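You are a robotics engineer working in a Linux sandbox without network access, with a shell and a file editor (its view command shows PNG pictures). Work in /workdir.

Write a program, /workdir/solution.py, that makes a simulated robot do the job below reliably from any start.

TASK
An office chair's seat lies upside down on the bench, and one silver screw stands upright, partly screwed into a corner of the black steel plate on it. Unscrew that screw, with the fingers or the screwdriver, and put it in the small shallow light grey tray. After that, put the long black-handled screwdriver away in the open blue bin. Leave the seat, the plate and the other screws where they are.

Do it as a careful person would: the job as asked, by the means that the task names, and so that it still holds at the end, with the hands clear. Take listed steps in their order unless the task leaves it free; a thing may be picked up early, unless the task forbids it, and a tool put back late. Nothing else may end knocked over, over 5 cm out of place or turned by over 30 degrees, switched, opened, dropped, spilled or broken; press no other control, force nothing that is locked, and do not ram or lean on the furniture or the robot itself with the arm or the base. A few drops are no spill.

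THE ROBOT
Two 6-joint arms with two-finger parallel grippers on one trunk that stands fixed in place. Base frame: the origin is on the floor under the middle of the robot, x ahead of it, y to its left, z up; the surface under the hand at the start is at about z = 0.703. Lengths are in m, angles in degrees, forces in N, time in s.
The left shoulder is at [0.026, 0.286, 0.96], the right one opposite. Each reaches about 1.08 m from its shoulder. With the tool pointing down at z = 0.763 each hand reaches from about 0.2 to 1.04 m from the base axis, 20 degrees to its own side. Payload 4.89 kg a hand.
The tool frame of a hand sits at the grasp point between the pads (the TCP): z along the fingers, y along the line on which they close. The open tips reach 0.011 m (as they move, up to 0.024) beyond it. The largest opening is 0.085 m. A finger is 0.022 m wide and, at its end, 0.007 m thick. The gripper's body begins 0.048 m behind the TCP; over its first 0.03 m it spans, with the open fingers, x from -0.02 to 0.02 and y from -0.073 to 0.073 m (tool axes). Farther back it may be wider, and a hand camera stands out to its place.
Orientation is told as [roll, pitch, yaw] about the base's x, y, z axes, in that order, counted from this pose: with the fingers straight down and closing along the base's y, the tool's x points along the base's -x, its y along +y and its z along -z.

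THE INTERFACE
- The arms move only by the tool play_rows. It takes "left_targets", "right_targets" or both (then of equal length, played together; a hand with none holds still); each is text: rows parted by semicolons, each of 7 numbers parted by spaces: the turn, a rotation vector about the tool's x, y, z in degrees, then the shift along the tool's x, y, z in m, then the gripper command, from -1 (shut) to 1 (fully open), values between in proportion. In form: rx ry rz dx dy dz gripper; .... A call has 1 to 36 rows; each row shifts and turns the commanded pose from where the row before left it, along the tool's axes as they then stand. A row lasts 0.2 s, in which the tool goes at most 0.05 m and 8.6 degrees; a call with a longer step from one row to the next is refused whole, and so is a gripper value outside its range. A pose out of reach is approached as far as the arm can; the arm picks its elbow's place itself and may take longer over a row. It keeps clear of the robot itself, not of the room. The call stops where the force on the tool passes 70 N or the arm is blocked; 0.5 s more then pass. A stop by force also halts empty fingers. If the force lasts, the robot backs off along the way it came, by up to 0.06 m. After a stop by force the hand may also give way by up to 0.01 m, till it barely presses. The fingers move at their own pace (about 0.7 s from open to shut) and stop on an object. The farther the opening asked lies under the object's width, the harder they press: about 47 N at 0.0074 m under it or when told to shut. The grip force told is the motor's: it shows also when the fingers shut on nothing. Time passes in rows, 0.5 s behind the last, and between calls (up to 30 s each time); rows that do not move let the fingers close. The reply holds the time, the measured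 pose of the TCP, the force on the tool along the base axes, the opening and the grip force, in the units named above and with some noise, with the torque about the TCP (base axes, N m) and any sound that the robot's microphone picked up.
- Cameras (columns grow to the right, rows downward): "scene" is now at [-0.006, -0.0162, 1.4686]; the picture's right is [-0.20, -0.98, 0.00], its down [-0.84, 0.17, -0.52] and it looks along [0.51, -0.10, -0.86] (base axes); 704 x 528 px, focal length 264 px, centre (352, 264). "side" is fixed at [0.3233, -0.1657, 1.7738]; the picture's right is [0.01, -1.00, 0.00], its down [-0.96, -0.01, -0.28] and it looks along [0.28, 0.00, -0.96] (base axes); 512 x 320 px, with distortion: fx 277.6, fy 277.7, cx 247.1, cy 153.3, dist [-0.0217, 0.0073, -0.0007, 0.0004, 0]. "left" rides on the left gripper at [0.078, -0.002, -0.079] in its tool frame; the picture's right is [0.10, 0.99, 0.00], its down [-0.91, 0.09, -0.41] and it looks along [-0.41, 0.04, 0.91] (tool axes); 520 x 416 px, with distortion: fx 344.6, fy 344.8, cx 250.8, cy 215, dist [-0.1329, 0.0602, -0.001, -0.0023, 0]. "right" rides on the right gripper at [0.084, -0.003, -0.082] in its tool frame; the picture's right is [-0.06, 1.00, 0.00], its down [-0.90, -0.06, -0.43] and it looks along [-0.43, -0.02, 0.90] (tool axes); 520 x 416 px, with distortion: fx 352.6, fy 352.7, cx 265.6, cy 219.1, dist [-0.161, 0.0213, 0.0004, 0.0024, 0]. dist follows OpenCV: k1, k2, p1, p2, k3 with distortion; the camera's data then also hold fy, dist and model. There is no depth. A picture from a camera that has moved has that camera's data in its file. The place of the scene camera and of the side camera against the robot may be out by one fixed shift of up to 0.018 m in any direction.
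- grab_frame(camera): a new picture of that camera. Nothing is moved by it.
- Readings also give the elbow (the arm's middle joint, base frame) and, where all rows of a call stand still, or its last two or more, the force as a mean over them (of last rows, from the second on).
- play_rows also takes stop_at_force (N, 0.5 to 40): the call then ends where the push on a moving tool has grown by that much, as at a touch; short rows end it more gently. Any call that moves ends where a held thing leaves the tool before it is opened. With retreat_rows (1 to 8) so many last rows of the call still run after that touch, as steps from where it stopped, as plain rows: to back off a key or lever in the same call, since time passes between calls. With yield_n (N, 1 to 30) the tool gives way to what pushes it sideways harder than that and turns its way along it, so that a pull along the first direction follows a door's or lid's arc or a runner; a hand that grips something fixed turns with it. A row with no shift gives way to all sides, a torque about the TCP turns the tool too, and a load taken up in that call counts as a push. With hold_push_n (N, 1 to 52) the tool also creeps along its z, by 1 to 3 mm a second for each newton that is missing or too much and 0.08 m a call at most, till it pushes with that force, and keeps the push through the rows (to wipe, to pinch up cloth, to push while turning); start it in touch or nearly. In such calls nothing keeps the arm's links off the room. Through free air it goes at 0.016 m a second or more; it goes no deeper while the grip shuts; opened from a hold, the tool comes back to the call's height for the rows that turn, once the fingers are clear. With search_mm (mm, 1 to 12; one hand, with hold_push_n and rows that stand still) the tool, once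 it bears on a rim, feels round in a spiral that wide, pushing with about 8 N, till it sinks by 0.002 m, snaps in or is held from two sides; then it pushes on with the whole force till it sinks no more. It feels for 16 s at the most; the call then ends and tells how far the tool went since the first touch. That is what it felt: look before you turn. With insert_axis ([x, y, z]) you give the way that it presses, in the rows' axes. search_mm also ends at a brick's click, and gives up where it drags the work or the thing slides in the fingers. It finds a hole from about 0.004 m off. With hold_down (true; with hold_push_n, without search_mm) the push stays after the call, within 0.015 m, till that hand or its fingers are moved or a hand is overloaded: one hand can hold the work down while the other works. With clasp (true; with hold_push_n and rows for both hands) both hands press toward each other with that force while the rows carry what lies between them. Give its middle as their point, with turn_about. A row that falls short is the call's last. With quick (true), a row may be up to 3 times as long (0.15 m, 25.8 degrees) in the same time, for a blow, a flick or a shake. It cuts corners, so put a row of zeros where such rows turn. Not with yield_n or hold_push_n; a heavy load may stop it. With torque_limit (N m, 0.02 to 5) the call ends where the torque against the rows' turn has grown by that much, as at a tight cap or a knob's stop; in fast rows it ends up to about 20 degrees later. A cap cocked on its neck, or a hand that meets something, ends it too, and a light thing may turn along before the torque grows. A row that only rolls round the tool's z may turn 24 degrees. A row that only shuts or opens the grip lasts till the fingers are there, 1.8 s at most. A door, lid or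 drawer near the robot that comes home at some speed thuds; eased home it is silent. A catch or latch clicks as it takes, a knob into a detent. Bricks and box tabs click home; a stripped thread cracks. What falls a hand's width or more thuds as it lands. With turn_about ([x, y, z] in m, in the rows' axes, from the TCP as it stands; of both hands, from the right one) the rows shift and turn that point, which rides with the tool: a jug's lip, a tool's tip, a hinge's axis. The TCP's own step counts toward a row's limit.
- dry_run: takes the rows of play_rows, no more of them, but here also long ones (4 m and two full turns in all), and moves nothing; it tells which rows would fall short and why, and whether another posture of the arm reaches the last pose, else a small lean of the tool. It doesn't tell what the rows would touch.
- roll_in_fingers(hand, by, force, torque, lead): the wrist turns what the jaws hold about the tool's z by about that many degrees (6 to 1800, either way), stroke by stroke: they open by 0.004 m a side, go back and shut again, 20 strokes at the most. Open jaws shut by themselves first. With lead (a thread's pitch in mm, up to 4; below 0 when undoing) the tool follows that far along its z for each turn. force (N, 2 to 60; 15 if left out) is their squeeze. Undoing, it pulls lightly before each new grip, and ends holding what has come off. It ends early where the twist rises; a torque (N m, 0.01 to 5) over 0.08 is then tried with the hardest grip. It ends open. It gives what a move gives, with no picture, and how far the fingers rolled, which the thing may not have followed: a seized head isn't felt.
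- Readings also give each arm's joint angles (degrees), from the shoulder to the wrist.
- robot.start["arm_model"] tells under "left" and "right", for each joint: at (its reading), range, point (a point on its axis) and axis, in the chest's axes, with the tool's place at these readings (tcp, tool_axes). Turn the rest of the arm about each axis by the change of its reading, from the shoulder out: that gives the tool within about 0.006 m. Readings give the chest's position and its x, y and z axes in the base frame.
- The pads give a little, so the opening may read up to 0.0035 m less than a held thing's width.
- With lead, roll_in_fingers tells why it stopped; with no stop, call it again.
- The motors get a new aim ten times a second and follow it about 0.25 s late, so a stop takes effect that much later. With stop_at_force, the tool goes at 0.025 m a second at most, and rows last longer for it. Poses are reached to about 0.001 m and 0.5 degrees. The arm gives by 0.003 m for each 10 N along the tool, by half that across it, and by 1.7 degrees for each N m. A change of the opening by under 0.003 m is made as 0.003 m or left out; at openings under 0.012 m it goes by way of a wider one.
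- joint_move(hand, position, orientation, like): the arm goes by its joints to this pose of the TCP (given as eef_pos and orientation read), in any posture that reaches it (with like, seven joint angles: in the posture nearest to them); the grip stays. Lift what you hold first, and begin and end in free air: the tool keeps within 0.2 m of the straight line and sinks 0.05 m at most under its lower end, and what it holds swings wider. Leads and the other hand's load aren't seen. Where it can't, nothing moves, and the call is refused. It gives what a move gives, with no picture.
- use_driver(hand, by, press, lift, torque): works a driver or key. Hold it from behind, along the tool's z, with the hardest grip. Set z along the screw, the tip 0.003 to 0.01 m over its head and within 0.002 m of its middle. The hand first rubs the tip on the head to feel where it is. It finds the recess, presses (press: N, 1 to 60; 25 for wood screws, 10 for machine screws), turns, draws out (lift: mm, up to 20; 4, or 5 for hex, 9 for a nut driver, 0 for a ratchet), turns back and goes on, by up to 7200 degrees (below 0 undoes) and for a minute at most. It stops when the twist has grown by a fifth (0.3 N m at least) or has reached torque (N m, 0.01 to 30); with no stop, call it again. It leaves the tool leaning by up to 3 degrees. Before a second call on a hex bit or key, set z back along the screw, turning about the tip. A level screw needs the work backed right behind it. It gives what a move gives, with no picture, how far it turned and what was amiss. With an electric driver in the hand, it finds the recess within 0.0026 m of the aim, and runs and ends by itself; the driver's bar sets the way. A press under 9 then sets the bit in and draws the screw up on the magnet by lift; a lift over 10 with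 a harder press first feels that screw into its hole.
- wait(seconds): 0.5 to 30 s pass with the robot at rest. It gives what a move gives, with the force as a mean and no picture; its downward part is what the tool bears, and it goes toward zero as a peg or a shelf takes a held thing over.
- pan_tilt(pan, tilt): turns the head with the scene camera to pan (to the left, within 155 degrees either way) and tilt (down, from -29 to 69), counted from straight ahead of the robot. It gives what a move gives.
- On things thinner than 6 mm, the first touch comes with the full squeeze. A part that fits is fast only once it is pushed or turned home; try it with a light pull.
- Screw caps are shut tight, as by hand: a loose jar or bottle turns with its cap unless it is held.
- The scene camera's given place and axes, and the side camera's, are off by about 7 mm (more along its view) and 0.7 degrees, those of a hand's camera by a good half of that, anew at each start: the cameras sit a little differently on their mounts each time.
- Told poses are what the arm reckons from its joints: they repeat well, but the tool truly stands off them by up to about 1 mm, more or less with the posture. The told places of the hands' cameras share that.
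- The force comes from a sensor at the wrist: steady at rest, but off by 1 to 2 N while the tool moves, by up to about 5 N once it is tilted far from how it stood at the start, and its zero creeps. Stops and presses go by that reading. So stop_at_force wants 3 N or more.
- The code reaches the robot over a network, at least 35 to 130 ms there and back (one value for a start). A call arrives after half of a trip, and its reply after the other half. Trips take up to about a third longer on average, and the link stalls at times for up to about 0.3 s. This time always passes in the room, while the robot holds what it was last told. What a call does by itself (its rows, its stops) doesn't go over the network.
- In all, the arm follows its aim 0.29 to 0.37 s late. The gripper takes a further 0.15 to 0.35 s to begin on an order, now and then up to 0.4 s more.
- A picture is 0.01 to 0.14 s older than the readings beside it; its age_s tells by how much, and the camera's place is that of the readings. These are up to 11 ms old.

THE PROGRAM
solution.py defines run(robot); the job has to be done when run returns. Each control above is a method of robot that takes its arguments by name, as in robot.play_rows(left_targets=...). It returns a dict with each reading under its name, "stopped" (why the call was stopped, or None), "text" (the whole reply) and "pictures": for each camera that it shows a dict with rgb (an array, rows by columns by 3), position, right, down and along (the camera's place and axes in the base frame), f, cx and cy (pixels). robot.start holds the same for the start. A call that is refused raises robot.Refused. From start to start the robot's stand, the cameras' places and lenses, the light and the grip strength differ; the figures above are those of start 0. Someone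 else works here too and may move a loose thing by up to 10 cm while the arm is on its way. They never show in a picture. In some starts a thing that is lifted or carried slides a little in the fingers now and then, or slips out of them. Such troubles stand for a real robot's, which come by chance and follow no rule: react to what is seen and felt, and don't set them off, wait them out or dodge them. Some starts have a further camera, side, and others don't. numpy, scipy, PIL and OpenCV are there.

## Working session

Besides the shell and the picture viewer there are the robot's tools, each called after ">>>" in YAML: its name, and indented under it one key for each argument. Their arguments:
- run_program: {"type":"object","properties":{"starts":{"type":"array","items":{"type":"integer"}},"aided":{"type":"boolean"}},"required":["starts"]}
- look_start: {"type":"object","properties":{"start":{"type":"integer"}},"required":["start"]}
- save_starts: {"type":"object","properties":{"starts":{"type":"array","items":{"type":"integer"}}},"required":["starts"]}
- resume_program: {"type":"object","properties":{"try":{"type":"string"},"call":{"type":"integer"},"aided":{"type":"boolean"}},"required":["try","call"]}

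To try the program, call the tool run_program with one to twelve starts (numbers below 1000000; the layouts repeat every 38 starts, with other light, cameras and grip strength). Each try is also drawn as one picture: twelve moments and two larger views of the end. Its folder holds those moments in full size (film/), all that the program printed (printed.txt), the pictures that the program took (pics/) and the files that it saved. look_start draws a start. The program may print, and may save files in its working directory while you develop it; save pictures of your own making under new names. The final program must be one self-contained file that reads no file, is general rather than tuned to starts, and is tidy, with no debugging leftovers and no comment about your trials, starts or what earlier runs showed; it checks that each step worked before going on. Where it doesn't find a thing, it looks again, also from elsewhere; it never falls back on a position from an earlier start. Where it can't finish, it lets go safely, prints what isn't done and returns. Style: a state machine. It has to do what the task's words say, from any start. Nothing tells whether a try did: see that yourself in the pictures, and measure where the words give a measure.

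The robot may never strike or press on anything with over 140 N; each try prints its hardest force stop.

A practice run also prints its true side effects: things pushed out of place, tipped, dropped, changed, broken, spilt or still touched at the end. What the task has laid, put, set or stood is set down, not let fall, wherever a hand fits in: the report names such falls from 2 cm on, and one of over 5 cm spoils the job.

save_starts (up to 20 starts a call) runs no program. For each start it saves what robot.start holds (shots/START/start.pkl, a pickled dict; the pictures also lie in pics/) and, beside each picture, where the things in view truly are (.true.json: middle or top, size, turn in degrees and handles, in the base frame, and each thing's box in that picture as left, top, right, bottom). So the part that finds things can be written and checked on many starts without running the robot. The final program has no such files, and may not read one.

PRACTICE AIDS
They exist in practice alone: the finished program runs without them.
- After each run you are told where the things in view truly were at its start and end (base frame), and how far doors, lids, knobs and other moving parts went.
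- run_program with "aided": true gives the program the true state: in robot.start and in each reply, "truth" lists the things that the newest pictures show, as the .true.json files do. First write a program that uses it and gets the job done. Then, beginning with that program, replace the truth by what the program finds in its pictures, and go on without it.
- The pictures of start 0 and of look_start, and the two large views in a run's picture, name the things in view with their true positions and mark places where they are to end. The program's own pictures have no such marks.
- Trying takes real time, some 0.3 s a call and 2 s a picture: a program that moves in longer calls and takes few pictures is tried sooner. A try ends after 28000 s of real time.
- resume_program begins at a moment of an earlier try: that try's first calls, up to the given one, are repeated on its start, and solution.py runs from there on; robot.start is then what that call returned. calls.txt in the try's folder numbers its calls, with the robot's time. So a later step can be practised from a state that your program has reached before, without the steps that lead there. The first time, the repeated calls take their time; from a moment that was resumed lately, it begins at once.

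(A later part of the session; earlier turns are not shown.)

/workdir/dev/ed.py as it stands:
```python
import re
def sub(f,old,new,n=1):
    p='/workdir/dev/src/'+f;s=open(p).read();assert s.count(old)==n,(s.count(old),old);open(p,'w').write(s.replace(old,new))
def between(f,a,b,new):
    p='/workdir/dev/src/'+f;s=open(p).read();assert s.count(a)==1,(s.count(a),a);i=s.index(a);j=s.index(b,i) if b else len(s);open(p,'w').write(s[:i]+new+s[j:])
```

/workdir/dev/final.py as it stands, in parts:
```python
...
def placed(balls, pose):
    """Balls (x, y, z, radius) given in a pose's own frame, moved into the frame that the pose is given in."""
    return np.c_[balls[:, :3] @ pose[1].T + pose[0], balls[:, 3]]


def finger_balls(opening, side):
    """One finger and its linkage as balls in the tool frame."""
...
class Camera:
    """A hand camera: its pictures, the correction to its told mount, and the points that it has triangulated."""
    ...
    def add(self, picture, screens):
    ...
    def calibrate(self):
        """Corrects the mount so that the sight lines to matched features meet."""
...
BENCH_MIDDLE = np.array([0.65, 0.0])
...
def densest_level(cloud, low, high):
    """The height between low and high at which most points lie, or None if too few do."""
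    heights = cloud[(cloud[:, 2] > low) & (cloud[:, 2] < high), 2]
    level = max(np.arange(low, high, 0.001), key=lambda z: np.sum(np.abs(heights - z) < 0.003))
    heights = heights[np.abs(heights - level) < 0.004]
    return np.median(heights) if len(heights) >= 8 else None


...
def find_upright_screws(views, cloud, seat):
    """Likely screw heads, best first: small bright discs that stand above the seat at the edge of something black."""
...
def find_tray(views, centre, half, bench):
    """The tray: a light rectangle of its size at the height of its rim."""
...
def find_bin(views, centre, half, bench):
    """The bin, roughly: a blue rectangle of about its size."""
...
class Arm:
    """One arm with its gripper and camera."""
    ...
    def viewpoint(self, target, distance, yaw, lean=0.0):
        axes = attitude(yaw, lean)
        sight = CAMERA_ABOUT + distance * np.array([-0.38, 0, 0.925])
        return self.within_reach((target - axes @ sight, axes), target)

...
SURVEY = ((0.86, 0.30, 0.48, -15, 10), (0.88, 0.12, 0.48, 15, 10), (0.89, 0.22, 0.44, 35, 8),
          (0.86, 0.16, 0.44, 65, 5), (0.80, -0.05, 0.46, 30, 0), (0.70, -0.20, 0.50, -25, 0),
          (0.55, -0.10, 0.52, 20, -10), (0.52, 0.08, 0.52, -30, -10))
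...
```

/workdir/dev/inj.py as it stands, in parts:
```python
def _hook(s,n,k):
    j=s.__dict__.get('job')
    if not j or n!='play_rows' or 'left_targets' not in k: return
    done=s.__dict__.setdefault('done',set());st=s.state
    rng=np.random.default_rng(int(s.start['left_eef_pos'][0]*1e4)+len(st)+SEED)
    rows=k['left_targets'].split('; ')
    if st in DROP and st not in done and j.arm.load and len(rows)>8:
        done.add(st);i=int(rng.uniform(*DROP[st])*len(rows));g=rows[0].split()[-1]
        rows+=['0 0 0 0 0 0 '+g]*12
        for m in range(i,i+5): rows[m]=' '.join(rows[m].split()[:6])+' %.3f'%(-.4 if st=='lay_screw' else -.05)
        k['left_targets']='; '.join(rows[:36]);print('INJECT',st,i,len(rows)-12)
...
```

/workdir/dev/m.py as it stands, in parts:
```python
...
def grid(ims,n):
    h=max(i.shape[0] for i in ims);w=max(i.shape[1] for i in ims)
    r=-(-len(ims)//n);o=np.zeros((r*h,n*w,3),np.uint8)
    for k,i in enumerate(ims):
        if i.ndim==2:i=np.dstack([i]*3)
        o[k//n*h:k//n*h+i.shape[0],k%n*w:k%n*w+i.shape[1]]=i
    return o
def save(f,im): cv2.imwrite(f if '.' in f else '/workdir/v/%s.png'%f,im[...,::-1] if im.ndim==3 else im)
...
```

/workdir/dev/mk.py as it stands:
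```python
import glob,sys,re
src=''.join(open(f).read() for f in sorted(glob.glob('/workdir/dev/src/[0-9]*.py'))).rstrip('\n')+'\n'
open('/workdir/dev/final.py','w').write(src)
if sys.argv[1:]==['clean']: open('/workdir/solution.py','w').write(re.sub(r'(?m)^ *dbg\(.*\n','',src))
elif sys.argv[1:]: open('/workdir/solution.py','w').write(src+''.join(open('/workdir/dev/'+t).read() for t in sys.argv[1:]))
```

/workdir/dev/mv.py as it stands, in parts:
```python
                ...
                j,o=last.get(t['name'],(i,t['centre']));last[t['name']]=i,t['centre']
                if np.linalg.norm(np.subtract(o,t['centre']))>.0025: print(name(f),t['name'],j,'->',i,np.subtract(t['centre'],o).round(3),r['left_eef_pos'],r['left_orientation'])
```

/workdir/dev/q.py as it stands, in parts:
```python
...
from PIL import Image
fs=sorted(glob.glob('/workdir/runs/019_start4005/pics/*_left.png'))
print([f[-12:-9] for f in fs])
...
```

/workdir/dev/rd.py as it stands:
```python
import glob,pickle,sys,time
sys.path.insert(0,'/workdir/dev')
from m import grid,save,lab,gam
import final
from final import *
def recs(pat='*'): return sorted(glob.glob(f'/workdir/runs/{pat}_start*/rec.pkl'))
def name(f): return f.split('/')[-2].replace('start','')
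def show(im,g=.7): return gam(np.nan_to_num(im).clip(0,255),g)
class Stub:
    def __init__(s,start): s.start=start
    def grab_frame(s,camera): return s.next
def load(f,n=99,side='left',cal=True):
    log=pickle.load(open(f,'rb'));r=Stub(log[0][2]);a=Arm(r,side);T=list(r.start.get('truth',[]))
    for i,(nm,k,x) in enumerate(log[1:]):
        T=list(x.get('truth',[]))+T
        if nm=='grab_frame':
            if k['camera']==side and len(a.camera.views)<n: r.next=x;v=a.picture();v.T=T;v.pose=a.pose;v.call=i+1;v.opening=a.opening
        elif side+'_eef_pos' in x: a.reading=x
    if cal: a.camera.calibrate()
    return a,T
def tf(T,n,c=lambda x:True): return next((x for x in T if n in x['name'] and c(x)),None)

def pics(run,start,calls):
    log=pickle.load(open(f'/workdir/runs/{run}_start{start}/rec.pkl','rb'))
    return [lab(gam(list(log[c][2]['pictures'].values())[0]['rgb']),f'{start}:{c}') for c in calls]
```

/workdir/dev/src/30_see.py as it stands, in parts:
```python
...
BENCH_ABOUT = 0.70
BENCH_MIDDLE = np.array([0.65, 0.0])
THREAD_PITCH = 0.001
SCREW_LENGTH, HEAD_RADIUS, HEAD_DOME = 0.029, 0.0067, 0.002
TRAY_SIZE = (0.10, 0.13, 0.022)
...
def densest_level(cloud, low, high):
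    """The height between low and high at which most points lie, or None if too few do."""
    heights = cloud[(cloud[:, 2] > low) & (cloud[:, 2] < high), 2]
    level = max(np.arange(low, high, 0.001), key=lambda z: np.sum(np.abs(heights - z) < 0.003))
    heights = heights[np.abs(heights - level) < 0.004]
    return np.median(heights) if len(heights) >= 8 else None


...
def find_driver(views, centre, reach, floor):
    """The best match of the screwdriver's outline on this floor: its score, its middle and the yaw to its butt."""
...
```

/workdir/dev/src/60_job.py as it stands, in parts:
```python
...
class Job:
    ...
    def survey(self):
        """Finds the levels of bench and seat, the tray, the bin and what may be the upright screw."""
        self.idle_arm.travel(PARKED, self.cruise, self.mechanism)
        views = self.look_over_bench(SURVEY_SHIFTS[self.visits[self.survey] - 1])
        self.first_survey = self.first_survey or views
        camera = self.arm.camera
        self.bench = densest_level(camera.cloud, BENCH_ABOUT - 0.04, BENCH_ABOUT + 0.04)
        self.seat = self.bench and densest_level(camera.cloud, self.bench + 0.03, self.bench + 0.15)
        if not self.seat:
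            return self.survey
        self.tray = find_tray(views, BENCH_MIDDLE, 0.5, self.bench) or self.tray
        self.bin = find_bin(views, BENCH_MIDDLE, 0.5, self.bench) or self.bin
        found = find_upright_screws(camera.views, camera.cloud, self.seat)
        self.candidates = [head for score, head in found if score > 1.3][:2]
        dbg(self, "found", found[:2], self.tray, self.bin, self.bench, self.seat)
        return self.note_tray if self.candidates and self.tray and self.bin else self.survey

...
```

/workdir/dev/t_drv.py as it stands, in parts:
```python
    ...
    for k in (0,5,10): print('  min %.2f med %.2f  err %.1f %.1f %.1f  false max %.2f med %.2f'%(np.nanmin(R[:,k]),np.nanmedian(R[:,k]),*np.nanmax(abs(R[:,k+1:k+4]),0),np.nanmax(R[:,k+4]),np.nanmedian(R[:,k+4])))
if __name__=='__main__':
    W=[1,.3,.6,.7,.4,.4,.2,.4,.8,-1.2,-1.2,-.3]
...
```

View /workdir/v/a.png

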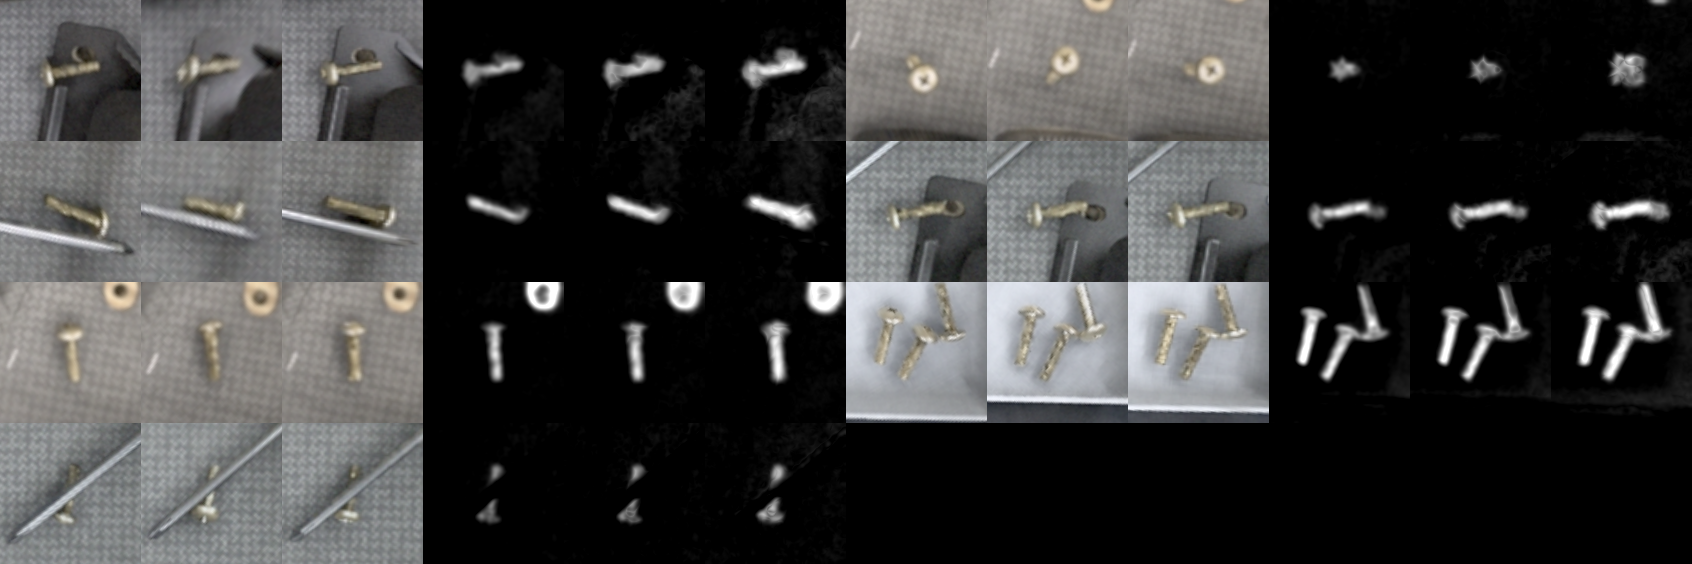

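```bash
cd /workdir/dev; cat ../runs/019_start4005/pics/003_left.json | head -c 900; echo; cat > rp.py <<'E'
from rd import *
from PIL import Image
import json
def replay(d,n=8):
    fs=sorted(glob.glob(d+'/pics/*_left.png'));cam=Camera()
    j0=json.load(open(fs[0][:-3]+'json'))
    a=Arm(Stub({'left_orientation':[0,0,0],'left_eef_pos':[0,0,0],'left_opening':.085}),'left')
    for f,(x,y,*st) in zip(fs[1:n+1],SURVEY):
        j=json.load(open(f[:-3]+'json'));j['rgb']=np.array(Image.open(f).convert('RGB'))
        pose=a.viewpoint(np.array([x,y,.76]),*st)
        cam.add(j,[placed(finger_balls(.085,s),pose) for s in(-1,1)])
    cam.calibrate();return cam
if __name__=='__main__':
    cam=replay('/workdir/runs/019_start4005');views=cam.views
    bench=densest_level(cam.cloud,.66,.74);seat=bench and densest_level(cam.cloud,bench+.03,bench+.15);print(len(cam.cloud),bench,seat)
    print(find_tray(views,BENCH_MIDDLE,.5,bench),find_bin(views,BENCH_MIDDLE,.5,bench),find_upright_screws(views,cam.cloud,seat)[:3])
    save('a',grid([np.nan_to_num(v.rgb).astype(np.uint8) for v in views[2:]],3))
E
python rp.py
```

```text
{"position": [0.6134, 0.3716, 1.1698], "right": [0.1953, 0.9808, -0.0024], "down": [0.7467, -0.1471, 0.6486], "along": [0.6358, -0.1284, -0.761], "f": 334.1, "cx": 255.3, "cy": 203.7, "fy": 334.4, "dist": [-0.1679, 0.0438, 0.0006, -0.0015, 0], "model": "radial", "age_s": 0.074}
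353 None NoneTraceback (most recent call last):
  File "/workdir/dev/rp.py", line 16, in <module>
    print(find_tray(views,BENCH_MIDDLE,.5,bench),find_bin(views,BENCH_MIDDLE,.5,bench),find_upright_screws(views,cam.cloud,seat)[:3])
          ~~~~~~~~~^^^^^^^^^^^^^^^^^^^^^^^^^^^^^
  File "/workdir/dev/final.py", line 388, in find_tray
    grid = plane(np.r_[centre[:2], bench + TRAY_SIZE[2]], half, 0.003)
                                   ~~~~~~^~~~~~~~~~~~~~
TypeError: unsupported operand type(s) for +: 'NoneType' and 'float'
```

```bash
cd /workdir/dev; cat > q.py <<'E'
from rp import *
from multiprocessing import Pool
def f(d):
    cv2.setNumThreads(1)
    cam=replay(d);c=cam.cloud
    bench=densest_level(c,.66,.74);seat=densest_level(c,.745,.85)
    return d.split('/')[-1],len(c),bench and round(bench,4),seat and round(seat,4),'n',int(np.sum(abs(c[:,2]-(seat-.075))<.004)),int(np.sum(abs(c[:,2]-seat)<.004)),bench and round(seat-bench,4),[len(v.sights) for v in cam.views]
with Pool(4) as p:
    for r in p.map(f,sorted(glob.glob('/workdir/runs/01[89]_*'))): print(*r)
E
python q.py
```

```text
018_start190 630 0.7037 0.7792 n 50 464 0.0755 [929, 886, 940, 939, 837, 828, 817, 883]
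018_start191 696 0.7061 0.7806 n 76 483 0.0745 [991, 1039, 1025, 979, 999, 908, 886, 915]
018_start192 636 0.7029 0.777 n 36 504 0.0741 [993, 940, 1009, 906, 936, 900, 918, 957]
018_start193 364 0.6924 0.767 n 32 222 0.0746 [801, 738, 896, 894, 762, 709, 726, 724]
018_start194 657 0.7032 0.7781 n 144 355 0.075 [1067, 1070, 1049, 1049, 1032, 992, 948, 867]
018_start195 363 0.6917 0.7674 n 33 242 0.0757 [962, 845, 886, 891, 835, 869, 775, 810]
018_start196 663 0.6986 0.7731 n 82 405 0.0745 [957, 943, 979, 973, 897, 940, 870, 909]
018_start197 460 0.6979 0.7729 n 43 328 0.0751 [771, 833, 967, 851, 775, 672, 754, 764]
018_start198 697 0.6979 0.7746 n 45 515 0.0767 [941, 980, 1039, 955, 957, 863, 888, 925]
018_start199 471 0.7075 0.7824 n 83 250 0.075 [844, 896, 937, 933, 823, 815, 817, 832]
018_start200 531 0.6939 0.7678 n 88 303 0.0739 [983, 921, 936, 905, 914, 881, 827, 818]
018_start201 410 0.7089 0.7831 n 68 238 0.0742 [948, 886, 881, 829, 833, 838, 799, 804]
019_start10015 326 0.7073 0.7816 n 26 224 0.0743 [995, 844, 924, 843, 855, 889, 805, 850]
019_start1038 573 0.7006 0.7757 n 44 435 0.0751 [908, 900, 985, 913, 874, 793, 816, 852]
019_start11004 341 0.6991 0.7739 n 31 195 0.0748 [974, 876, 900, 813, 897, 915, 812, 849]
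019_start12031 449 0.6994 0.775 n 32 296 0.0756 [831, 835, 918, 898, 791, 770, 796, 801]
019_start2027 394 0.6958 0.7707 n 47 241 0.0748 [920, 868, 888, 768, 859, 846, 780, 830]
019_start3016 540 0.6976 0.7728 n 112 345 0.0752 [937, 923, 1011, 954, 907, 893, 909, 899]
019_start4005 353 None 0.771 n 5 262 None [828, 771, 858, 795, 735, 697, 679, 746]
019_start5032 377 0.7031 0.7795 n 14 282 0.0764 [1015, 959, 980, 978, 908, 887, 819, 887]
019_start6021 514 0.7091 0.7836 n 52 379 0.0745 [827, 891, 951, 899, 813, 813, 722, 790]
019_start7010 515 0.7047 0.7815 n 17 408 0.0768 [922, 871, 939, 967, 837, 821, 695, 819]
019_start8037 579 0.7077 0.7821 n 110 350 0.0744 [898, 944, 1015, 990, 921, 909, 849, 877]
019_start9026 638 0.6992 0.7735 n 50 444 0.0744 [952, 911, 959, 941, 882, 794, 769, 809]
```

```bash
cd /workdir/dev && cat > e.py <<'E'
from ed import *
f='30_see.py'
sub(f,'if len(heights) >= 8 else None','if len(heights) >= 20 else None')
sub(f,'''THREAD_PITCH = 0.001
''','''SEAT_THICKNESS = 0.075
THREAD_PITCH = 0.001
''')
f='60_job.py'
sub(f,'''        self.bench = densest_level(camera.cloud, BENCH_ABOUT - 0.04, BENCH_ABOUT + 0.04)
        self.seat = self.bench and densest_level(camera.cloud, self.bench + 0.03, self.bench + 0.15)
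        if not self.seat:
            return self.survey
''','''        self.seat = densest_level(camera.cloud, BENCH_ABOUT + 0.04, BENCH_ABOUT + 0.15)
        if not self.seat:
            return self.survey
        # A plain bench may show too few features to be measured, while the seat's fabric shows many.
        under_seat = self.seat - SEAT_THICKNESS
        self.bench = densest_level(camera.cloud, under_seat - 0.015, under_seat + 0.015) or under_seat
''')
E
python e.py; python mk.py clean; python lint.py; cat > q.py <<'E'
from rp import *
from multiprocessing import Pool
def f(d):
    cv2.setNumThreads(1)
    cam=replay(d);c=cam.cloud;v=cam.views
    seat=densest_level(c,.74,.85);bench=densest_level(c,seat-.09,seat-.06) or seat-.075
    s=find_upright_screws(v,c,seat);t=find_tray(v,BENCH_MIDDLE,.5,bench);b=find_bin(v,BENCH_MIDDLE,.5,bench)
    dr=find_driver(v,s[0][1],.2,seat)
    return d.split('/')[-1],round(bench,4),[round(float(x[0]),2) for x in s[:2]],s[0][1].round(3),t and t.top.round(3),b and b.top.round(3),round(dr[0],2),dr[1].round(3)
with Pool(4) as p:
    for r in p.map(f,sorted(glob.glob('/workdir/runs/019_*'))): print(*r)
E
python q.py 2>&1 | grep -v Warn
```

```text
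1163 lines; dbg 0
019_start10015 0.7077 [2.26, 1.14] [0.829 0.269 0.804] [ 0.684 -0.071  0.728] [0.427 0.004 0.82 ] 0.37 [0.828 0.213 0.795]
019_start1038 0.7004 [1.82, 1.12] [0.888 0.071 0.798] [ 0.692 -0.238  0.721] [ 0.428 -0.1    0.813] 0.38 [0.901 0.027 0.789]
019_start11004 0.6991 [2.26, 1.28] [0.846 0.291 0.796] [ 0.73  -0.033  0.719] [0.433 0.008 0.812] 0.39 [0.856 0.231 0.787]
019_start12031 0.6994 [1.76, 1.16] [0.922 0.112 0.797] [ 0.752 -0.195  0.72 ] [ 0.501 -0.051  0.812] 0.38 [0.932 0.033 0.788]
019_start2027 0.6958 [2.08, 1.05] [0.883 0.254 0.793] [ 0.767 -0.071  0.716] [ 0.488 -0.019  0.808] 0.37 [0.904 0.187 0.784]
019_start3016 0.6975 [1.95, 1.19] [0.866 0.124 0.795] [ 0.695 -0.201  0.717] [ 0.448 -0.052  0.81 ] 0.38 [0.858 0.066 0.786]
019_start4005 0.696 [1.95, 1.3] [0.87  0.116 0.793] [ 0.686 -0.198  0.716] [ 0.442 -0.11   0.809] 0.37 [0.865 0.06  0.784]
019_start5032 0.7045 [2.01, 0.98] [0.849 0.215 0.802] [ 0.727 -0.111  0.726] [ 0.451 -0.06   0.817] 0.38 [0.841 0.158 0.793]
019_start6021 0.709 [1.85, 1.13] [0.86  0.024 0.806] [ 0.676 -0.281  0.729] [ 0.405 -0.161  0.821] 0.4 [ 0.859 -0.059  0.797]
019_start7010 0.7065 [2.01, 0.96] [0.848 0.178 0.804] [ 0.693 -0.131  0.726] [ 0.426 -0.011  0.819] 0.37 [0.822 0.124 0.794]
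019_start8037 0.7077 [1.89, 1.15] [0.901 0.083 0.804] [ 0.716 -0.214  0.728] [ 0.472 -0.13   0.82 ] 0.48 [0.886 0.01  0.795]
019_start9026 0.6993 [1.92, 0.95] [0.861 0.183 0.796] [ 0.715 -0.136  0.719] [ 0.458 -0.08   0.812] 0.39 [0.85  0.115 0.787]
```

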